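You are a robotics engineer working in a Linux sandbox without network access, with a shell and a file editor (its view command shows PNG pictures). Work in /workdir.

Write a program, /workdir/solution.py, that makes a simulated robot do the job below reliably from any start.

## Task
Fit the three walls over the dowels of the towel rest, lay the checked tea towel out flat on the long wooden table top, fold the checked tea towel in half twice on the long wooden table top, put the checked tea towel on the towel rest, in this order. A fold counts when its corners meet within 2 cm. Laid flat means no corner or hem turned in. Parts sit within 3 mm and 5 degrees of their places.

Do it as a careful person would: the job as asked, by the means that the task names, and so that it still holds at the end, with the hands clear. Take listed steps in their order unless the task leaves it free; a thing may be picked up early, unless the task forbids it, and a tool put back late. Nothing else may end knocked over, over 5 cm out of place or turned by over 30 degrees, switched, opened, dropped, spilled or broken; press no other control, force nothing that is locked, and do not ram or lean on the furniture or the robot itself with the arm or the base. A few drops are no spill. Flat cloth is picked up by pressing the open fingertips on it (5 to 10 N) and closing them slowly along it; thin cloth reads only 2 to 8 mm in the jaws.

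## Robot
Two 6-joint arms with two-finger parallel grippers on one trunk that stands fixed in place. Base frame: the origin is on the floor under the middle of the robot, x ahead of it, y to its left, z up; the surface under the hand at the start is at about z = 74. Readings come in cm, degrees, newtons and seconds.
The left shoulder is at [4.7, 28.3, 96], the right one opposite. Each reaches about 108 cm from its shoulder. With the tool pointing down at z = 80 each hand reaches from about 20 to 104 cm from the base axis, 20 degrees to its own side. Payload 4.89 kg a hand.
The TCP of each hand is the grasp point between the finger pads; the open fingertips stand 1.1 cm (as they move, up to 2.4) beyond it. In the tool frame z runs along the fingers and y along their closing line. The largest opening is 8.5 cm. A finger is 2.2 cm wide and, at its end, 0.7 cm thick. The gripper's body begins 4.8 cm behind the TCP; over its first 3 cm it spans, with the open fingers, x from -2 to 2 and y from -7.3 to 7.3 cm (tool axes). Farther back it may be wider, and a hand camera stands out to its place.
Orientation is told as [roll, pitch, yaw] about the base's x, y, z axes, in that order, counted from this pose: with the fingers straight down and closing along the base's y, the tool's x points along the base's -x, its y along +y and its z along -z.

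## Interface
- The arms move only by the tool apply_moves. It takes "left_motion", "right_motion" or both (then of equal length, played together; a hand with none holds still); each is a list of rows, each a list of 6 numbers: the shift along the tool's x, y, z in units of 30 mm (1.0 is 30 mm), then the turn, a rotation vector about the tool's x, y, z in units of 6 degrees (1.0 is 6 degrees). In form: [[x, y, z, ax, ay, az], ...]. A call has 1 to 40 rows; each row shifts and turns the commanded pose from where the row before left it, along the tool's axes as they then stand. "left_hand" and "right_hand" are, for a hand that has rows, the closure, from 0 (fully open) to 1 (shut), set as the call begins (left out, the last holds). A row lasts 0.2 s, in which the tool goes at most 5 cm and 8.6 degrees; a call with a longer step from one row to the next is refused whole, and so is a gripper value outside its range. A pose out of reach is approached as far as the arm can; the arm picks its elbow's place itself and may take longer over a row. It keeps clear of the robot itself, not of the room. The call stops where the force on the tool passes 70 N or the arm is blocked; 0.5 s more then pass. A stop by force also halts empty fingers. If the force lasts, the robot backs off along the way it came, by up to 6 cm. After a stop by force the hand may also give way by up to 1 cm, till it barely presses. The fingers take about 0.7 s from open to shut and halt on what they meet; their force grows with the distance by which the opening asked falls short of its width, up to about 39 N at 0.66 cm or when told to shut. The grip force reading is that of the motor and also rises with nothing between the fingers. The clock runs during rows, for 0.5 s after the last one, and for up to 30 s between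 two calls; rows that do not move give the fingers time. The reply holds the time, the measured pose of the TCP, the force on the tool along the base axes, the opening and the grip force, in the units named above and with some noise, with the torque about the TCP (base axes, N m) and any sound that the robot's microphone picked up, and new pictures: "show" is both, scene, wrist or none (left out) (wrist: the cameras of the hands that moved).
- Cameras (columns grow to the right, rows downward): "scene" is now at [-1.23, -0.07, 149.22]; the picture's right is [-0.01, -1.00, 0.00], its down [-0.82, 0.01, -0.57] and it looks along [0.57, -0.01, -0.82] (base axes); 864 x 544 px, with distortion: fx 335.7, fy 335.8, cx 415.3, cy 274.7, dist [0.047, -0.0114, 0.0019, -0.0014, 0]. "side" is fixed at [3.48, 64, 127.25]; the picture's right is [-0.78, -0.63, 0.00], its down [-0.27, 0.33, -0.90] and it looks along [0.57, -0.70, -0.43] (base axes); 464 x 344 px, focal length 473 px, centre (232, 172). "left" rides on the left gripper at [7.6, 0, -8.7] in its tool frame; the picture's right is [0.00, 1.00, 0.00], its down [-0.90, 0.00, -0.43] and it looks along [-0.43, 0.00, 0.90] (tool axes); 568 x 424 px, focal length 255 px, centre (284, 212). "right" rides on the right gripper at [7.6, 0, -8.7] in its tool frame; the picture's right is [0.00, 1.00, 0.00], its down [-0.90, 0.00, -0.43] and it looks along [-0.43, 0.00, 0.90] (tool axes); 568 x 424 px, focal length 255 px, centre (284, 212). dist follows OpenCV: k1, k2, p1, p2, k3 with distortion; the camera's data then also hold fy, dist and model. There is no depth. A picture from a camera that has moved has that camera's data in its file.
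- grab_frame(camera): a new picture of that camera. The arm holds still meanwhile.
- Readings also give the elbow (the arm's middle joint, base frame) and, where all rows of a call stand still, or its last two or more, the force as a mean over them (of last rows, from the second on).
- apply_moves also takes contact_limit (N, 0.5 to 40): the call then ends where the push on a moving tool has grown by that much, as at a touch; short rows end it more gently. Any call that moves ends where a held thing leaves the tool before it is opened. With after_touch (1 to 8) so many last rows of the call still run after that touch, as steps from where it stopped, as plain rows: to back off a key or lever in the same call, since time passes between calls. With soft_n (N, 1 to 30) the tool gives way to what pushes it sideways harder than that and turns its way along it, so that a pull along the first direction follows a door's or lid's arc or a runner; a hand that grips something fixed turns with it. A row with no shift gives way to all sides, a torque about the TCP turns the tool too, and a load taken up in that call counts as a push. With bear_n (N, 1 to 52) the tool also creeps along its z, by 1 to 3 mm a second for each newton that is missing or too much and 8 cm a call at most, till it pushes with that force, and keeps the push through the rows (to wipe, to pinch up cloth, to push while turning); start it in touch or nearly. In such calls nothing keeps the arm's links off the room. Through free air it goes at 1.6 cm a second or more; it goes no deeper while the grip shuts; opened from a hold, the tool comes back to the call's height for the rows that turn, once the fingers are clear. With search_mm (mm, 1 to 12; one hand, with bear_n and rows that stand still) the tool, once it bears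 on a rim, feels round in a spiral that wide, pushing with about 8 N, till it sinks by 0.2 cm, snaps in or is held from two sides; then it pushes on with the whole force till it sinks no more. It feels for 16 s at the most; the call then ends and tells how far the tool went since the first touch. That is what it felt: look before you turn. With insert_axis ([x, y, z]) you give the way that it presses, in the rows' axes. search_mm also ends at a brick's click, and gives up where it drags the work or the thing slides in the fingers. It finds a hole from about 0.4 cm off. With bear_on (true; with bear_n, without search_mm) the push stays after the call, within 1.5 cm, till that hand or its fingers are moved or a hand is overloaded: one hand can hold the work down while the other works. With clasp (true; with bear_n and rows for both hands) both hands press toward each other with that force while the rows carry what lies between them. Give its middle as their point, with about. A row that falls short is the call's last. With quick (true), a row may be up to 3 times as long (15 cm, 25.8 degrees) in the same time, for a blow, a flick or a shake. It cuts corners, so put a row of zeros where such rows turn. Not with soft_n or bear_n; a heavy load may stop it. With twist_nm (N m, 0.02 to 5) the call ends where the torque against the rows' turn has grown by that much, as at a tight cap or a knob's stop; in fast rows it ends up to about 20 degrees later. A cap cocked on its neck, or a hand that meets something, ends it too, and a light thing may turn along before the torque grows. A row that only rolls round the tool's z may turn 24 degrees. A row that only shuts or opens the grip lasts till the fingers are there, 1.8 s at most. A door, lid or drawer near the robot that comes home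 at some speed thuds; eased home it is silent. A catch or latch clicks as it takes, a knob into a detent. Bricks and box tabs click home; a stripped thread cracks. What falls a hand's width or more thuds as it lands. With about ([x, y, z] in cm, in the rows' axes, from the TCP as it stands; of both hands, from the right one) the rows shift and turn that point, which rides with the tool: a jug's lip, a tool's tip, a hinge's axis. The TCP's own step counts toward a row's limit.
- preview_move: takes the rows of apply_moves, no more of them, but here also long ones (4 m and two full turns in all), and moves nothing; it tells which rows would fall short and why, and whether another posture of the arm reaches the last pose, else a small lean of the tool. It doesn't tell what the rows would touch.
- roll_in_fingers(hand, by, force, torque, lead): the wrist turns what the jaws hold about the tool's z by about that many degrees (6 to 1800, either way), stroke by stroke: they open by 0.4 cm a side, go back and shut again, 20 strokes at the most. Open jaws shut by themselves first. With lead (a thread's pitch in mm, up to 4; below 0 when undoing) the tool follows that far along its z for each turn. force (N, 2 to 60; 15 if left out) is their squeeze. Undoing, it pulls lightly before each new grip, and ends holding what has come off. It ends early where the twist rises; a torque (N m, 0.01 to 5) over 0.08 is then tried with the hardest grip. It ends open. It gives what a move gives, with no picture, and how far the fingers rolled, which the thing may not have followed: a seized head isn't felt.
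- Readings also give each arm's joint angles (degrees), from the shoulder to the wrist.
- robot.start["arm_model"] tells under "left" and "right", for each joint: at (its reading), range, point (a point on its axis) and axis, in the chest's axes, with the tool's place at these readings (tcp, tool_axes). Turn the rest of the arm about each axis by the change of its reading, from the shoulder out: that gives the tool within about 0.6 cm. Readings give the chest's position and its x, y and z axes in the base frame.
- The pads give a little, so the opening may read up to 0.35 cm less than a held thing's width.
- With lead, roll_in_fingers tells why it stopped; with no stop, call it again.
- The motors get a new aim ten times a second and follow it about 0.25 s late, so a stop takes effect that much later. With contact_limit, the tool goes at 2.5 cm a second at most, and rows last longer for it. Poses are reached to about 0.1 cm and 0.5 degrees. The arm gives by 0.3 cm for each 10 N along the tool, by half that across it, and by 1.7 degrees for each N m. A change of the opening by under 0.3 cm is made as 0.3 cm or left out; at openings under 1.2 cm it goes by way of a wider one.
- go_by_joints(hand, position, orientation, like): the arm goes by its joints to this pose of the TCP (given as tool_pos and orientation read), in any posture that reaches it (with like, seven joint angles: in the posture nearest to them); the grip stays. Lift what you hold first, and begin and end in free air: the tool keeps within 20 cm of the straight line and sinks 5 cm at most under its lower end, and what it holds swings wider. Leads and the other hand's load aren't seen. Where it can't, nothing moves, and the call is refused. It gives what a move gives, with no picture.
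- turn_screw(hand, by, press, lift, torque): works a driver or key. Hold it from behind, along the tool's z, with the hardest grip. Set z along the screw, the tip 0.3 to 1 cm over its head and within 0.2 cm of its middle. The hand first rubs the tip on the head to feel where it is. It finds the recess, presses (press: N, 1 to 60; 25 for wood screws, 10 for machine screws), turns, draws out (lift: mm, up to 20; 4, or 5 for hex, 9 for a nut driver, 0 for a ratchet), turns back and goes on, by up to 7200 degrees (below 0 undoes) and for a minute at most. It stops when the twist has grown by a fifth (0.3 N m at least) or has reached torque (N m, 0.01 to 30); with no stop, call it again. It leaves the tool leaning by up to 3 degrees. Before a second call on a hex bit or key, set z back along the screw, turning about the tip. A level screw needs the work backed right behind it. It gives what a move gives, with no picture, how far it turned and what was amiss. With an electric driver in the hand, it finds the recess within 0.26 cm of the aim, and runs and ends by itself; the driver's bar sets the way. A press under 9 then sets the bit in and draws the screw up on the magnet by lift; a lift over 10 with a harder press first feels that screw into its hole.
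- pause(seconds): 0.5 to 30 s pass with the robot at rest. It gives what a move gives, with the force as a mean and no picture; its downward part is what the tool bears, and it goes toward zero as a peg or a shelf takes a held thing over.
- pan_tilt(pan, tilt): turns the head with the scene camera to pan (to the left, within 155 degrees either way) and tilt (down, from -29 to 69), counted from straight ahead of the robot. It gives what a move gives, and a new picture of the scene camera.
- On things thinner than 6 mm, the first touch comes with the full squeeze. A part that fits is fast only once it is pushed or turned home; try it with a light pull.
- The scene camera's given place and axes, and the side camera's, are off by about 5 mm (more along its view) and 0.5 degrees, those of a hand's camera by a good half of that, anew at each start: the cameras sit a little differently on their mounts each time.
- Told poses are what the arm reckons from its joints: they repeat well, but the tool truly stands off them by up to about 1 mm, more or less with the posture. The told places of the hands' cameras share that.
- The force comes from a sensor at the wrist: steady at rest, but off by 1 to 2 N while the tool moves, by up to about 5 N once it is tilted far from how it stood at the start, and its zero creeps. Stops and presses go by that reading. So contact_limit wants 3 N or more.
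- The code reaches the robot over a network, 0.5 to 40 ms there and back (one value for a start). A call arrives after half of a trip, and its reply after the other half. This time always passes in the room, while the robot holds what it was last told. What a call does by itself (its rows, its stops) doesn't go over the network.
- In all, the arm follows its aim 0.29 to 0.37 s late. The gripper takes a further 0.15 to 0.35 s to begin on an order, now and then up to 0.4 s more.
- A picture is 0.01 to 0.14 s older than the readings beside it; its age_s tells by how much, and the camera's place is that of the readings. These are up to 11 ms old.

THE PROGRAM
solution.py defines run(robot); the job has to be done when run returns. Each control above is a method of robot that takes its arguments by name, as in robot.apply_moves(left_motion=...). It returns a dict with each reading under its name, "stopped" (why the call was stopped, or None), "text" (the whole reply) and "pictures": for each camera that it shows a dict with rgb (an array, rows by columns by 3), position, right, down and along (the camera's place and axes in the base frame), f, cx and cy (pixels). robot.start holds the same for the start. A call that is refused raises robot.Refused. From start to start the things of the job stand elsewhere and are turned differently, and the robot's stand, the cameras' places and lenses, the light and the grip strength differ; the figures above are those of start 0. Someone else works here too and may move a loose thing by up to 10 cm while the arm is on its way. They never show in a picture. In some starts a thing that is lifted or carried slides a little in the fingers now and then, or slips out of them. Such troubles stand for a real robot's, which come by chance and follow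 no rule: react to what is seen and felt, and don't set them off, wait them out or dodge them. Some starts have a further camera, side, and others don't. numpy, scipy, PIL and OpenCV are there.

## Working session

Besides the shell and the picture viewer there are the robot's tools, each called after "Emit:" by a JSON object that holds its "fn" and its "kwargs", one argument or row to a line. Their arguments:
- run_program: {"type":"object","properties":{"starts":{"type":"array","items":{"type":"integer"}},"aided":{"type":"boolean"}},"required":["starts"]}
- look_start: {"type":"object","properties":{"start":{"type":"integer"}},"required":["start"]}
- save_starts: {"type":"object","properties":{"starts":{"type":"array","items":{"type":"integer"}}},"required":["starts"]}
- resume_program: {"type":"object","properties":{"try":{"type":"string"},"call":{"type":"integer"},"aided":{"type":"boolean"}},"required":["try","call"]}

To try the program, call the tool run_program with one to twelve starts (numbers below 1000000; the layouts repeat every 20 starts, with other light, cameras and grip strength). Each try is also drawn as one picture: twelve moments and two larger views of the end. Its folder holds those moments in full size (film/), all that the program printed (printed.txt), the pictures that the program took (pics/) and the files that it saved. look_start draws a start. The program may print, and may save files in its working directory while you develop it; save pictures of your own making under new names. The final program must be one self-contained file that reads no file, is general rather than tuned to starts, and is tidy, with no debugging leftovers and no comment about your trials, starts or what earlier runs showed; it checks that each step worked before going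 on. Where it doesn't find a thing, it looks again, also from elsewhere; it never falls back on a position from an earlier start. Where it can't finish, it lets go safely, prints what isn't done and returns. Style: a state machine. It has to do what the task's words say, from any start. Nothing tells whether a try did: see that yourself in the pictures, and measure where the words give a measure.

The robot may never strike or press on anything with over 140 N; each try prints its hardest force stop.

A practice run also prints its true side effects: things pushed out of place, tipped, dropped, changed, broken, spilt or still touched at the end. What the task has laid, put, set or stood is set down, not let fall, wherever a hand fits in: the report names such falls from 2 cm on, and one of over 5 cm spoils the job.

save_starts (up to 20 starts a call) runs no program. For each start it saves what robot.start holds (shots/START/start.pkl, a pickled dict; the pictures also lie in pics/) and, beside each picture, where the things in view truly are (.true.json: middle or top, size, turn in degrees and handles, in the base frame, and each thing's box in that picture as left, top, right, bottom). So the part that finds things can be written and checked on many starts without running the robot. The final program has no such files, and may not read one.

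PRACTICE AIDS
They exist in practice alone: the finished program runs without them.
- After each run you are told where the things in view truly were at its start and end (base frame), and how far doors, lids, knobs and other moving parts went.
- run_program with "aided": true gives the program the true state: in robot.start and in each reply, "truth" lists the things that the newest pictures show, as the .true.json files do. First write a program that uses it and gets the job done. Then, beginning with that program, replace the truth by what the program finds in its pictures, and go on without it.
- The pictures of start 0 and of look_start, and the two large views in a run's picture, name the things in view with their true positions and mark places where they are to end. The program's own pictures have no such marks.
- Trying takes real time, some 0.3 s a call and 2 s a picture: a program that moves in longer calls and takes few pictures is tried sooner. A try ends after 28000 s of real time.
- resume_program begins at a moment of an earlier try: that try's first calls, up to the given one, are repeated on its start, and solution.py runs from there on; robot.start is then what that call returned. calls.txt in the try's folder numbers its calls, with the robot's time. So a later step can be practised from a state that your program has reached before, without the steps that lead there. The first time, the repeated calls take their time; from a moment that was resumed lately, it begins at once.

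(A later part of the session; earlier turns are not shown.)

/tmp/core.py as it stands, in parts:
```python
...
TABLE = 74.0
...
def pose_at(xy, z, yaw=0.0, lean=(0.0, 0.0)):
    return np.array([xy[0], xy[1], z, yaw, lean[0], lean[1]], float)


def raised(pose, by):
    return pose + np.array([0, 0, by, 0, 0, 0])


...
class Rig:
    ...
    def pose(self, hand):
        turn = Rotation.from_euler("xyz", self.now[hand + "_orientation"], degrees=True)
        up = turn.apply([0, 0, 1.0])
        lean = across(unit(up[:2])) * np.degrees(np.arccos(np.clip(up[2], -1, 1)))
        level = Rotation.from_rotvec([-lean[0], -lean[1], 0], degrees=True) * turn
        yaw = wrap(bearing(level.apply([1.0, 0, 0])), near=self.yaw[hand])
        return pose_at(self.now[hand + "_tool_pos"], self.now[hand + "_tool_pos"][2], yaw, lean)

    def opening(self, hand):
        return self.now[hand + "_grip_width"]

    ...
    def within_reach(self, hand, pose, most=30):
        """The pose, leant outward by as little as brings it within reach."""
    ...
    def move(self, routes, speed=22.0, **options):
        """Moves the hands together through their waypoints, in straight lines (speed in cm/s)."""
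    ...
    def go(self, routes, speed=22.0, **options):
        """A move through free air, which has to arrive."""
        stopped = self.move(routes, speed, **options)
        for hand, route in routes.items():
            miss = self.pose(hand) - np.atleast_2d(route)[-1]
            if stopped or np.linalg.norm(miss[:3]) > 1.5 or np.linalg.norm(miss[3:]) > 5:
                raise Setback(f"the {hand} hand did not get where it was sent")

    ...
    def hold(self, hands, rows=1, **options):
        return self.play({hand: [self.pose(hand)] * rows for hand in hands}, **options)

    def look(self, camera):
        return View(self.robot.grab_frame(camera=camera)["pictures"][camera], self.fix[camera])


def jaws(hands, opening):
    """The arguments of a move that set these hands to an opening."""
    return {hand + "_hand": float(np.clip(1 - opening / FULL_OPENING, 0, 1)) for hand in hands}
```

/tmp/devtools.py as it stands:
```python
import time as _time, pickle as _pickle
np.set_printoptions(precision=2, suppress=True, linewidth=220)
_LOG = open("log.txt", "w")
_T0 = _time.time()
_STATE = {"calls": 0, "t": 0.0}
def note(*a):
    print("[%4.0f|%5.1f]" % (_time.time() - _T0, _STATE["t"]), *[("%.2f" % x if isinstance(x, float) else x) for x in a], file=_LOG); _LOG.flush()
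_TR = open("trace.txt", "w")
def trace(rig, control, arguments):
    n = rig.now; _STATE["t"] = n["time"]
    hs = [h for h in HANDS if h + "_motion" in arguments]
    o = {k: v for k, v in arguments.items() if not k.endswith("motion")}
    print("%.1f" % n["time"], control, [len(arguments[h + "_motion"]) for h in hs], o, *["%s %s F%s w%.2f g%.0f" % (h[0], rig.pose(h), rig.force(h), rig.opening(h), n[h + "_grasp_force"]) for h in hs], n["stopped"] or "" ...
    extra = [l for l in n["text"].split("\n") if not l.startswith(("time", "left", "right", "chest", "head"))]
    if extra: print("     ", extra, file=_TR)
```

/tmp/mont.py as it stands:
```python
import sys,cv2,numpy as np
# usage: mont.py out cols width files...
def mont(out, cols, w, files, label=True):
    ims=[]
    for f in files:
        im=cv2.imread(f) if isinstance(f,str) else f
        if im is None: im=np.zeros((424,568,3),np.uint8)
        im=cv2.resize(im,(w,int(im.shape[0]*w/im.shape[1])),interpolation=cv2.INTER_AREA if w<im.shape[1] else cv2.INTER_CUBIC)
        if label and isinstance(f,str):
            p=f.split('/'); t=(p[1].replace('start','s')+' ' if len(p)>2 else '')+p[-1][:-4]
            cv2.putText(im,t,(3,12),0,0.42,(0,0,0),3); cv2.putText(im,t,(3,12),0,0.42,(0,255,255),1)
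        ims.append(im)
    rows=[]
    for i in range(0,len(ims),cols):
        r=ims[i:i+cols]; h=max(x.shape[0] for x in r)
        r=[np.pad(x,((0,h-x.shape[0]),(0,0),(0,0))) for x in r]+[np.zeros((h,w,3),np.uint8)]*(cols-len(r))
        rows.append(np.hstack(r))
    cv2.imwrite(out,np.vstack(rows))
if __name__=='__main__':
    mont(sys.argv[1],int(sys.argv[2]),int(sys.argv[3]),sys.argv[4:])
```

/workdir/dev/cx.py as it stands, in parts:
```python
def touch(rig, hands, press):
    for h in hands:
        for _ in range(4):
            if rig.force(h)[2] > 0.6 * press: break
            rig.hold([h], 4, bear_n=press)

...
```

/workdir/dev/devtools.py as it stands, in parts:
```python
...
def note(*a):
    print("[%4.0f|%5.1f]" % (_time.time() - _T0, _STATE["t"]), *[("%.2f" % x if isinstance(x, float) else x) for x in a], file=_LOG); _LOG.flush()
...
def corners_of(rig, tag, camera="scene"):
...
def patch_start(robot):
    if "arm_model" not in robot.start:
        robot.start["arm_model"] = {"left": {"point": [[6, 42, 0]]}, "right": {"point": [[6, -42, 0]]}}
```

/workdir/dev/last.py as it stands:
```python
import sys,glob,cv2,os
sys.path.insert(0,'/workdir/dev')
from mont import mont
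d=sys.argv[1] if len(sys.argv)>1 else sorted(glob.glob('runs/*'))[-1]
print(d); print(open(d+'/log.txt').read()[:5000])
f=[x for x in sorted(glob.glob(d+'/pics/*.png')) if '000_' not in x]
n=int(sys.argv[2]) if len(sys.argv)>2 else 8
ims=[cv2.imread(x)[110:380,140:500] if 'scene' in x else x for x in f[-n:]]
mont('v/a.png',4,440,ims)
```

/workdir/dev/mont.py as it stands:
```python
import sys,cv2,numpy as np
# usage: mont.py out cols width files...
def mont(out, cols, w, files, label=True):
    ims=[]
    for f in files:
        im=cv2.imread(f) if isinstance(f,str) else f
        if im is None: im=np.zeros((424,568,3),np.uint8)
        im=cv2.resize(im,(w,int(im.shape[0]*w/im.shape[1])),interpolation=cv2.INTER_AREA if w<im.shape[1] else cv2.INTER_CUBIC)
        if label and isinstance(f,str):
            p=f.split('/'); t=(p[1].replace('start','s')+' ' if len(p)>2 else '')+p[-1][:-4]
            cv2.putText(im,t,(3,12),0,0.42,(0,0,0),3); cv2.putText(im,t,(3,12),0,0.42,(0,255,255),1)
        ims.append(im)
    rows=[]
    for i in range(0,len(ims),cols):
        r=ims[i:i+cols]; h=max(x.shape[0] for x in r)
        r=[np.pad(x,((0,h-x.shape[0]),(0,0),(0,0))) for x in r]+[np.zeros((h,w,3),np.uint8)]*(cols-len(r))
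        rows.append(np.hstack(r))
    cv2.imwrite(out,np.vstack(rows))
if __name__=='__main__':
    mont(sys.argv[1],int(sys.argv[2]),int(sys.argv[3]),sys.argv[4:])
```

View /workdir/v/a.png

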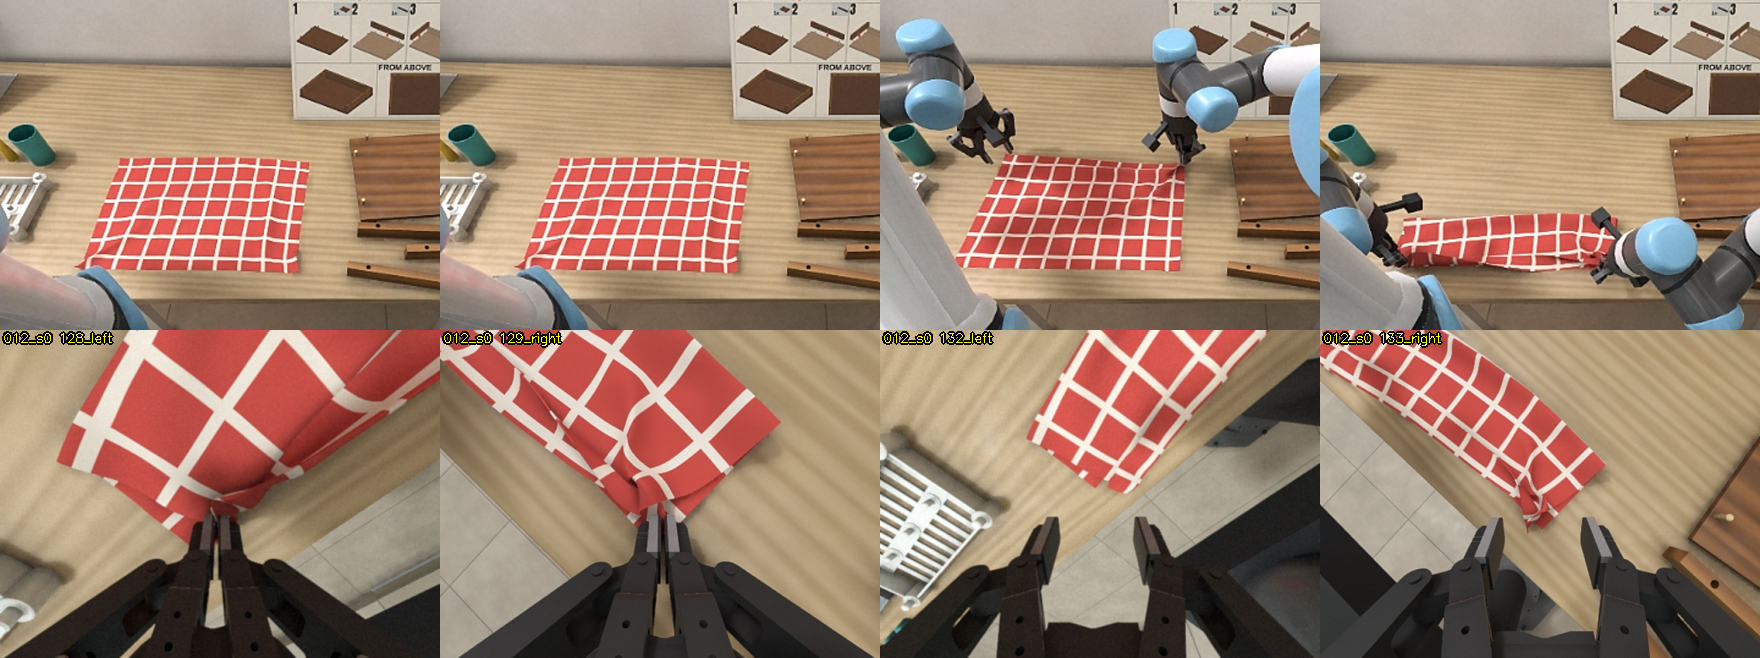

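```bash
cd /workdir && tail -n 7 runs/012_start0/trace.txt | cut -c1-260; tail -n 3 runs/012_start0/calls.txt; cat > dev/c6.py <<'E'
def slow_pinch(rig, h, p, yaw, opening, steps, press=7):
    over = rig.within_reach(h, pose_at(p, TABLE + 9, yaw))
    here = rig.pose(h); lvl = max(here[2], over[2])
    rig.go({h: [raised(here, lvl - here[2]), raised(over, lvl - over[2]), over, raised(over, -5.5)]}, speed=[22, 22, 22, 12], **jaws([h], opening))
    touch(rig, [h], press)
    t0 = rig.now["time"]; z = rig.pose(h)[2]
    for w in steps:
        rig.hold([h], 1, bear_n=press, **jaws([h], w))
    rig.look(h)
    rig.move({h: raised(rig.pose(h), 2)}, speed=10, **jaws([h], 0))
    note("pinched", h, "z", z, "dt", rig.now["time"] - t0, rig.opening(h), rig.now[h + "_grasp_force"])

def main(rig, robot):
    rig.go({"left": pose_at((50, 50), 100, 45), "right": pose_at((45, -30), 108, 0)})
    K = corners_of(rig, "start")
    mid = K[:, :2].mean(0) + [6.5, 0]
    slow_pinch(rig, "left", mid, 0, 5.0, (3.7, 2.5, 1.3, 0))
    corners_of(rig, "gripped")
    rig.go({"left": [pose_at(mid, 103, 0), pose_at(mid + [6, -8], 102, 0)]}, speed=12)
    rig.hold(["left"], 4)
    corners_of(rig, "hanging")
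    a = mid + [6, -8]
    rig.go({"left": [pose_at(a, 99.5, 0), pose_at(a + [0, 22], 79.5, 0), pose_at(a + [0, 24], 77.5, 0)]}, speed=10)
    corners_of(rig, "laid")
    rig.hold(["left"], **jaws(["left"], 4))
    rig.go({"left": pose_at(a + [0, 24], 90, 0)})
    rig.go({"left": pose_at(a + [3, 12], 98, 0)}, **jaws(["left"], 8.5))
    rig.look("left")
    rig.go({"left": pose_at((50, 58), 108, 0)})
    corners_of(rig, "fold2")
E
cat dev/core.py dev/devtools.py dev/cx.py dev/c6.py > solution.py
```

```text
188.4 apply_moves [2] {'bear_n': 7, 'left_hand': 1.0} l [63.68 48.19 76.51 41.9  -0.09 -0.35] F[ 0.1 -2.5  7.1] w0.24 g9  
189.2 apply_moves [1] {'left_hand': 1.0} l [63.66 48.21 78.28 41.8  -0.23 -0.34] F[ 0.3 -2.  -0.2] w0.24 g9  
197.9 apply_moves [40, 40] {} l [ 36.56  49.12  78.99 129.9   -0.21   0.09] F[ 0.7 -2.2  0.8] w0.24 g9 r [ 35.88   7.93  78.89  33.6   21.74 -20.7 ] F[0.5 2.2 0.7] w0.24 g6  
203.4 apply_moves [24, 24] {} l [ 36.28  49.1   77.25 134.6   -0.14   0.28] F[ 0.8 -0.9  3.3] w0.24 g9 r [ 35.46   8.03  76.94 221.49  21.52 -20.76] F[0.4 0.4 0.4] w0.24 g6  
205.2 apply_moves [1, 1] {'left_hand': 0.4117647058823529, 'right_hand': 0.4117647058823529} l [ 36.26  49.13  77.09 134.7    0.     0.28] F[0.5 1.  0.6] w5.04 g0 r [ 35.46   8.03  76.95 221.49  21.52 -20.76] F[0.6 0.6 0.2] w5.04 g0  
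206.5 apply_moves [3, 3] {} l [ 36.23  49.09  89.12 134.7    0.     0.14] F[ 0.8  0.  -0.1] w5.04 g0 r [ 35.46   8.03  88.94 221.52  21.6  -20.69] F[ 0.2 -0.5  0.1] w5.04 g0  
207.4 apply_moves [9, 9] {} l [ 37.76  50.07  91.22 134.7   -0.07   0.35] F[ 0.   0.1 -0.2] w5.04 g0 r [ 35.66   7.37  89.45 220.97  20.88 -20.42] F[0.1 0.6 0. ] w5.04 g0  
105 206.5 s grab_frame
106 206.5 s grab_frame
107 207.4 s apply_moves
```

```bash
cd /workdir && sed -i 's|    rig.go({"left": pose_at((50, 50), 100, 45), "right": pose_at((45, -30), 108, 0)})|    rig.yaw = {"left": 130, "right": 220}; rig.now = robot.pause(seconds=0.5)\n    rig.go({"left": [pose_at((45, 50), 100, 45)] * 2, "right": [pose_at((40, 8), 95, 60), pose_at((45, -30), 108, 0)]})|' dev/c6.py && cat dev/core.py dev/devtools.py dev/cx.py dev/c6.py > solution.py; python3 - <<'E'
s=open('/workdir/dev/devtools.py').read()
s=s.replace('''    if "arm_model" not in robot.start:
''','''    if "left_tool_pos" not in robot.start:
        robot.start.update({k: v for k, v in robot.pause(seconds=0.5).items() if k not in robot.start})
    if "arm_model" not in robot.start:
''')
open('/workdir/dev/devtools.py','w').write(s)
E
cat dev/core.py dev/devtools.py dev/cx.py dev/c6.py > solution.py
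```

```text
(no output)
```

Emit:
{"fn": "resume_program", "kwargs": {
  "try": "012_start0",
  "call": 106,
  "aided": true
}}

```text
start 0: the program ran to its end; ended at 248 s after 24 calls; force stops 0; side effects: none; picture: runs/013_start0/film.png
truly, at the start (base frame, cm): towel rest middle [59.5, -20.5, 75.5], turned -85.0 degrees; long wall middle [42.9, -20.7, 75.8], turned -92.0 degrees; short wall middle [38.6, -25.6, 75.8], turned -88.0 degrees; short wall middle [32.8, -13.7, 75.8], turned -99.0 degrees; checked tea towel middle [58.2, 27.0, 76.5], its own corners [[62.2, 36.5, 76.3], [50.5, 26.9, 75.8], [50.6, 21.5, 77.7], [67.2, 25.4, 74.1]], 21% lying open; long wooden table top top [64.0, 10.0, 74.0], turned 90.0 degrees; towel rest top [58.6, -20.6, 75.2], turned -85.0 degrees; sponge box middle [64.0, -55.5, 75.8], turned -90.0 degrees; descaler box middle [54.5, -48.0, 75.4], turned 0.0 degrees; scourer box middle [51.5, -56.5, 75.9], turned 0.0 degrees; towel rest leaflet middle [86.9, -10.6, 87.3], turned -89.0 degrees; glove box middle [41.0, -48.0, 75.3], turned 0.0 degrees; dish soap box middle [39.0, -56.5, 75.5], turned 0.0 degrees; brown carton left top flap middle [57.0, -73.0, 74.9], turned to 0.0 degrees (shut 90.0, open 0.0)
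truly, at the end (base frame, cm): towel rest middle [59.5, -20.5, 75.5], turned -85.0 degrees; long wall middle [42.9, -20.7, 75.8], turned -92.0 degrees; short wall middle [38.6, -25.6, 75.8], turned -88.0 degrees; short wall middle [32.8, -13.7, 75.8], turned -99.0 degrees; checked tea towel middle [47.6, 34.7, 75.3], its own corners [[44.1, 25.8, 77.8], [46.1, 31.4, 74.1], [53.6, 25.7, 74.5], [51.2, 22.2, 74.2]], 26% lying open; long wooden table top top [64.0, 10.0, 74.0], turned 90.0 degrees; towel rest top [58.6, -20.6, 75.2], turned -85.0 degrees; cutlery cup middle [63.5, 67.5, 78.3], turned -90.0 degrees; glass tier middle [49.0, 74.8, 76.1], turned -90.0 degrees; glove box middle [41.0, -48.0, 75.3], turned 0.0 degrees; drying peg middle [63.5, 74.4, 77.4], turned -90.0 degrees; descaler box middle [54.5, -48.0, 75.4], turned 0.0 degrees; drying peg middle [63.5, 80.2, 77.4], turned -90.0 degrees; scourer box middle [51.5, -56.5, 75.9], turned 0.0 degrees; dish soap box middle [39.0, -56.5, 75.5], turned 0.0 degrees; drying peg middle [63.5, 86.0, 77.4], turned -90.0 degrees
truly, parts that move: brown carton left top flap turns from 90 (shut) to 0 (open) degrees: 0 at the start, 0 to 0 on the way, 0 at the end
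```

```bash
cd /workdir; python3 dev/last.py
```

```text
runs/013_start0
[ 182|214.4] start [[33.3, 9.3, 74.3], [33.7, 50.1, 74.4], [34.6, 51.2, 74.7], [34.8, 8.2, 74.3]] 0.46 76.60
[ 241|231.9] pinched left z 76.24 dt 11.00 0.24 6.20
[ 242|231.9] gripped [[32.1, 12.0, 74.9], [34.0, 49.2, 74.5], [34.9, 50.7, 74.6], [34.9, 9.2, 74.3]] 0.43 78.00
[ 270|237.3] hanging [[42.0, 16.2, 79.7], [46.5, 24.0, 79.0], [51.7, 24.5, 74.1], [49.6, 19.3, 74.1]] 0.10 101.00
[ 298|241.8] laid [[43.1, 26.0, 78.4], [46.1, 31.5, 74.1], [53.7, 25.7, 74.5], [51.1, 22.3, 74.2]] 0.25 78.90
[ 318|248.2] fold2 [[44.1, 25.8, 77.8], [46.1, 31.4, 74.1], [53.6, 25.7, 74.5], [51.2, 22.2, 74.2]] 0.26 78.70
```

View /workdir/v/a.png

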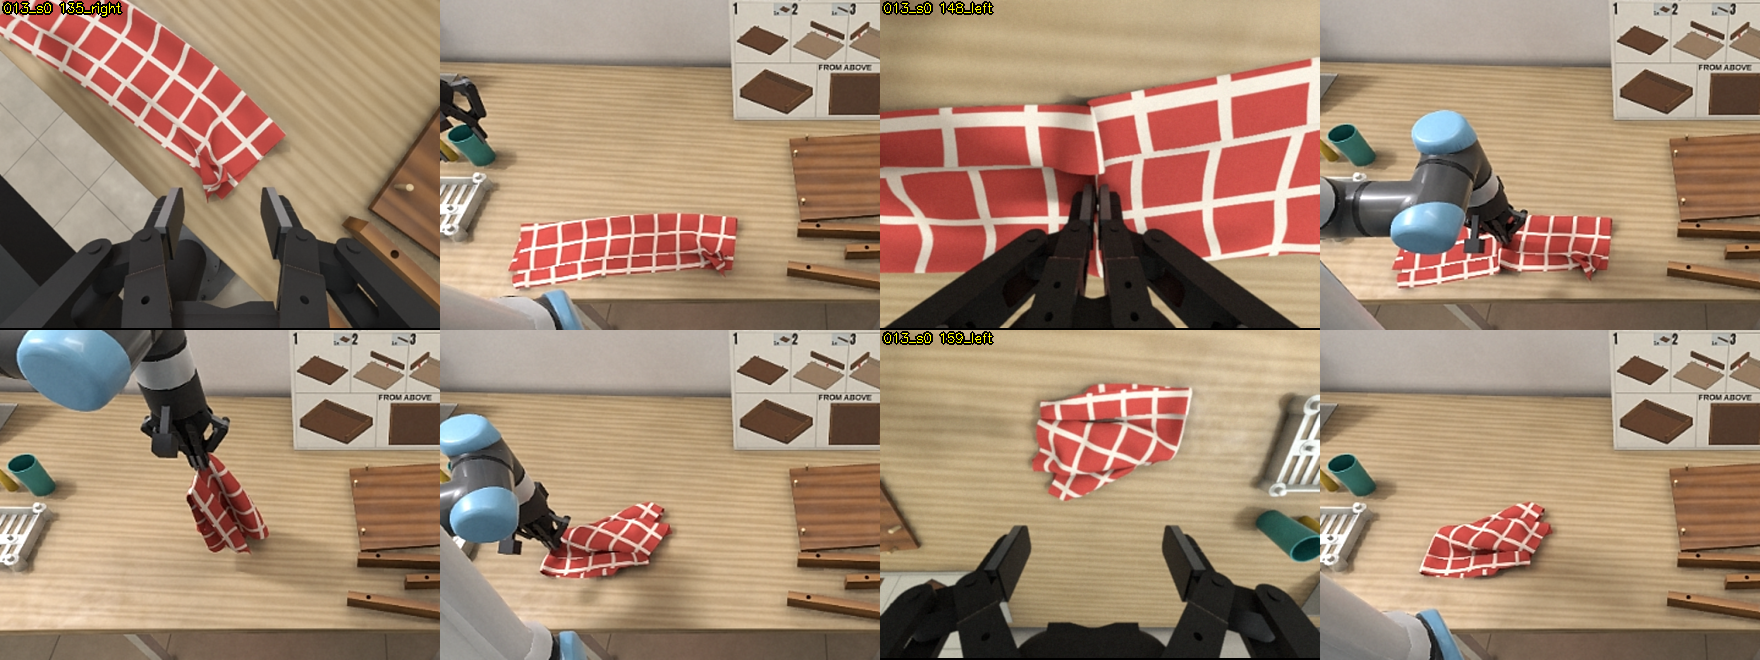

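```bash
cd /workdir; ls dev; cat dev/core.py
```

```text
c1.py
c2.py
c3.py
c4.py
c5.py
c6.py
cam0.py
core.py
cx.py
devtools.py
e1.py
e2.py
e3.py
last.py
lib0.py
mont.py
t1.py
t2.py
t3.py
w1.py
walls.py
wallvis.py
"""Fit the walls of the towel rest, lay the tea towel out, fold it twice and put it on the rest.

Lengths are in cm and angles in degrees, in the base frame. A hand's pose is
[x, y, z, yaw, lean_x, lean_y]: the tool points down, is turned by yaw about the vertical and is
then leant by the horizontal rotation vector (lean_x, lean_y).
"""
import itertools

import cv2
import numpy as np
from scipy import ndimage
from scipy.optimize import least_squares
from scipy.spatial.transform import Rotation

TABLE = 74.0
HANDS = ("left", "right")
TOOL_DOWN = np.diag([-1.0, 1.0, -1.0])
CAMERA_IN_TOOL = np.array([7.6, 0.0, -8.7])
FULL_OPENING = 8.5


class Setback(Exception):
    """A step did not go as planned; the state machine looks again and decides anew."""


# ---------------------------------------------------------------- geometry

def heading(angle):
    return np.array([np.cos(np.radians(angle)), np.sin(np.radians(angle))])


def bearing(vector):
    return float(np.degrees(np.arctan2(vector[1], vector[0])))


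def unit(vector):
    return np.asarray(vector, float) / max(np.linalg.norm(vector), 1e-9)


def across(vector):
    return np.array([-vector[1], vector[0]], float)


def wrap(angle, period=360.0, near=0.0):
    return (angle - near + period / 2) % period - period / 2 + near


def placed(frame, local):
    """Points given in a frame (x, y, turn) on the table, in the base frame."""
    axis = heading(frame[2])
    return np.asarray(frame[:2]) + np.asarray(local, float) @ np.array([axis, across(axis)])


def pose_at(xy, z, yaw=0.0, lean=(0.0, 0.0)):
    return np.array([xy[0], xy[1], z, yaw, lean[0], lean[1]], float)


def raised(pose, by):
    return pose + np.array([0, 0, by, 0, 0, 0])


def tool_axes(pose):
    turn = Rotation.from_rotvec([pose[4], pose[5], 0], degrees=True) * Rotation.from_euler("z", pose[3], degrees=True)
    return turn.as_matrix() @ TOOL_DOWN


def lean_toward(direction, angle):
    """The lean that makes the fingers point that many degrees toward a level direction."""
    return -across(unit(direction)) * angle


# ---------------------------------------------------------------- pictures

class View:
    """A picture with its camera; fix is a correction (turn in degrees, shift) in the camera's axes."""

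    def __init__(self, picture, fix=np.zeros(6)):
        self.picture = picture
        self.rgb = np.ascontiguousarray(picture["rgb"])
        told = np.array([picture["right"], picture["down"], picture["along"]], float).T
        self.axes = told @ Rotation.from_rotvec(fix[:3], degrees=True).as_matrix()
        self.eye = np.asarray(picture["position"], float) + told @ fix[3:]
        self.focal = np.array([picture["f"], picture.get("fy", picture["f"])], float)
        self.middle = np.array([picture["cx"], picture["cy"]], float) - 0.5
        self.dist = np.array(picture.get("dist", np.zeros(5)), float)

    def project(self, points):
        seen = (np.asarray(points, float) - self.eye) @ self.axes
        x, y = np.moveaxis(seen[..., :2] / np.maximum(seen[..., 2:], 1e-3), -1, 0)
        if self.dist.any():
            k1, k2, p1, p2, k3 = self.dist
            r2 = np.minimum(x * x + y * y, 3.0)
            gain = 1 + r2 * (k1 + r2 * (k2 + r2 * k3))
            x, y = (x * gain + 2 * p1 * x * y + p2 * (r2 + 2 * x * x),
                    y * gain + 2 * p2 * x * y + p1 * (r2 + 2 * y * y))
        return np.stack([x, y], -1) * self.focal + self.middle

    def rays(self, pixels):
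        flat = (np.asarray(pixels, float).reshape(-1, 1, 2) - self.middle) / self.focal
        flat = cv2.undistortPoints(flat, np.eye(3), self.dist)[:, 0]
        return np.c_[flat, np.ones(len(flat))] @ self.axes.T

    def on_level(self, pixels, z):
        rays = self.rays(pixels)
        return (self.eye + rays * ((z - self.eye[2]) / rays[:, 2:]))[:, :2]


class Plan:
    """What a view shows on the level z, drawn from above: columns run along x, rows along y."""

    def __init__(self, view, middle, size, step, z):
        self.view, self.step, self.z = view, step, z
        count = np.round(np.broadcast_to(size, 2) / step).astype(int)
        self.origin = np.asarray(middle[:2], float) - (count - 1) * step / 2
        x, y = np.meshgrid(*(self.origin[i] + step * np.arange(count[i]) for i in range(2)))
        self.pixels = view.project(np.dstack([x, y, np.full_like(x, z)])).astype(np.float32)
        self.rgb = self.draw(view.rgb.astype(np.float32))
        self.seen = self.draw(np.ones(view.rgb.shape[:2], np.float32)) > 0.99

    def draw(self, image):
        return cv2.remap(image, self.pixels[..., 0], self.pixels[..., 1], cv2.INTER_LINEAR)

    def place(self, cells):
        return self.origin + self.step * np.asarray(cells, float)

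    def cell(self, points):
        return (np.asarray(points, float) - self.origin) / self.step

    def sample(self, image, points):
        cells = self.cell(points)
        return ndimage.map_coordinates(image.astype(np.float32), [cells[..., 1], cells[..., 0]], order=1)

    def disc(self, diameter):
        width = int(diameter / self.step) // 2 * 2 + 1
        return cv2.getStructuringElement(cv2.MORPH_ELLIPSE, (width, width))

    def opened(self, mask, diameter):
        return cv2.morphologyEx(mask.astype(np.uint8), cv2.MORPH_OPEN, self.disc(diameter)) > 0

    def closed(self, mask, diameter):
        return cv2.morphologyEx(mask.astype(np.uint8), cv2.MORPH_CLOSE, self.disc(diameter)) > 0


def tints(rgb, blur=1.0):
    """Redness, yellowness and brightness; the first two do not change in a shadow."""
    logs = np.log(cv2.GaussianBlur(rgb.astype(np.float32), (0, 0), blur) + 4.0)
    return logs[..., 0] - logs[..., 1], logs[..., 1] - logs[..., 2], logs.mean(-1)


def table_tints(plan):
    """The tints of the bare table top, as the commonest warm and pale colour in a plan."""
    red, yellow, bright = tints(plan.rgb)
    warm = plan.seen & (yellow > 0.13) & (red < 0.3) & (bright > 4.3)
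    if warm.sum() < 50:
        return 0.17, 0.3, 5.0
    return tuple(float(np.median(t[warm])) for t in (red, yellow, bright))


# ---------------------------------------------------------------- the robot

class Rig:
    """The two arms and the cameras, moved by poses in the base frame."""

    def __init__(self, robot):
        self.robot = robot
        self.now = robot.start
        self.yaw = {hand: 0.0 for hand in HANDS}
        self.fix = {camera: np.zeros(6) for camera in HANDS + ("scene",)}
        chest = np.array(robot.start["chest position"], float)
        self.base = {hand: chest + robot.start["arm_model"][hand]["point"][0] for hand in HANDS}

    def pose(self, hand):
        turn = Rotation.from_euler("xyz", self.now[hand + "_orientation"], degrees=True)
        up = turn.apply([0, 0, 1.0])
        lean = across(unit(up[:2])) * np.degrees(np.arccos(np.clip(up[2], -1, 1)))
        level = Rotation.from_rotvec([-lean[0], -lean[1], 0], degrees=True) * turn
        yaw = wrap(bearing(level.apply([1.0, 0, 0])), near=self.yaw[hand])
        return pose_at(self.now[hand + "_tool_pos"], self.now[hand + "_tool_pos"][2], yaw, lean)

    def opening(self, hand):
        return self.now[hand + "_grip_width"]

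    def force(self, hand):
        return np.array(self.now[hand + "_ft_force"], float)

    def azimuth(self, hand, point):
        """The direction of the arm's plane when its wrist is over a point."""
        offset = np.asarray(point[:2]) - self.base[hand][:2]
        side = 1 if hand == "left" else -1
        return bearing(offset) + side * np.degrees(np.arcsin(min(13.4 / np.linalg.norm(offset), 1.0)))

    def slack(self, hand, pose):
        """How far a pose lies inside the arm's reach; below zero it is out of reach."""
        fingers = tool_axes(pose)[:, 2]
        wrist = pose[:3] - 24.2 * fingers
        azimuth = self.azimuth(hand, wrist)
        outward = np.append(heading(azimuth), 0)
        last_link = unit(np.cross(fingers, np.append(across(outward), 0)))
        span = wrist - 10.0 * last_link - self.base[hand]
        stretch = np.hypot(span @ outward, span[2])
        return min(80.5 - stretch, stretch - 14.0, (160 - abs(pose[3] - azimuth)) / 5)

    def within_reach(self, hand, pose, most=30):
        """The pose, leant outward by as little as brings it within reach."""
        for angle in np.arange(0, most + 1, 3):
            leant = pose.copy()
            leant[4:] += lean_toward(heading(self.azimuth(hand, pose)), angle)
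            if self.slack(hand, leant) >= 0:
                break
        return leant

    def call(self, control, **arguments):
        self.now = getattr(self.robot, control)(**arguments)
        for hand in HANDS:
            self.yaw[hand] = self.pose(hand)[3]
        trace(self, control, arguments)  # DEV
        return self.now

    def play(self, paths, **options):
        """Runs each hand through its poses, one a row, from where it stands."""
        length = len(next(iter(paths.values())))
        rows = {}
        for hand, path in paths.items():
            poses = [self.pose(hand)] + list(path)
            axes = [tool_axes(pose) for pose in poses]
            rows[hand] = [np.r_[axes[i].T @ (poses[i + 1] - poses[i])[:3] / 3.0,
                                Rotation.from_matrix(axes[i].T @ axes[i + 1]).as_rotvec(degrees=True) / 6.0].tolist()
                          for i in range(length)]
        for first in range(0, length, 40):
            for hand in paths:
                self.yaw[hand] = paths[hand][min(first + 40, length) - 1][3]
            self.call("apply_moves", **{hand + "_motion": rows[hand][first:first + 40] for hand in paths}, **options)
            if self.now["stopped"]:
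                break
        return self.now["stopped"]

    def move(self, routes, speed=22.0, **options):
        """Moves the hands together through their waypoints, in straight lines (speed in cm/s)."""
        routes = {hand: np.vstack([self.pose(hand), np.atleast_2d(route)]) for hand, route in routes.items()}
        paths = {hand: [] for hand in routes}
        for leg, pace in enumerate(np.broadcast_to(speed, len(next(iter(routes.values()))) - 1)):
            steps = {hand: route[leg + 1] - route[leg] for hand, route in routes.items()}
            count = int(np.ceil(max(max(np.linalg.norm(step[:3]) / (0.2 * pace), np.linalg.norm(step[3:]) / 8.0, 1)
                                    for step in steps.values())))
            for hand, step in steps.items():
                paths[hand] += [routes[hand][leg] + step * (i + 1) / count for i in range(count)]
        return self.play(paths, **options)

    def go(self, routes, speed=22.0, **options):
        """A move through free air, which has to arrive."""
        stopped = self.move(routes, speed, **options)
        for hand, route in routes.items():
            miss = self.pose(hand) - np.atleast_2d(route)[-1]
            if stopped or np.linalg.norm(miss[:3]) > 1.5 or np.linalg.norm(miss[3:]) > 5:
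                raise Setback(f"the {hand} hand did not get where it was sent")

    def settle(self, hand, pose):
        """Takes up what a move has left of the way."""
        for _ in range(4):
            miss = self.pose(hand) - pose
            if np.linalg.norm(miss[:3]) < 0.03 and np.abs(miss[3:]).max() < 0.12:
                break
            self.move({hand: pose}, speed=5.0)

    def hold(self, hands, rows=1, **options):
        return self.play({hand: [self.pose(hand)] * rows for hand in hands}, **options)

    def look(self, camera):
        return View(self.robot.grab_frame(camera=camera)["pictures"][camera], self.fix[camera])


def jaws(hands, opening):
    """The arguments of a move that set these hands to an opening."""
    return {hand + "_hand": float(np.clip(1 - opening / FULL_OPENING, 0, 1)) for hand in hands}
```

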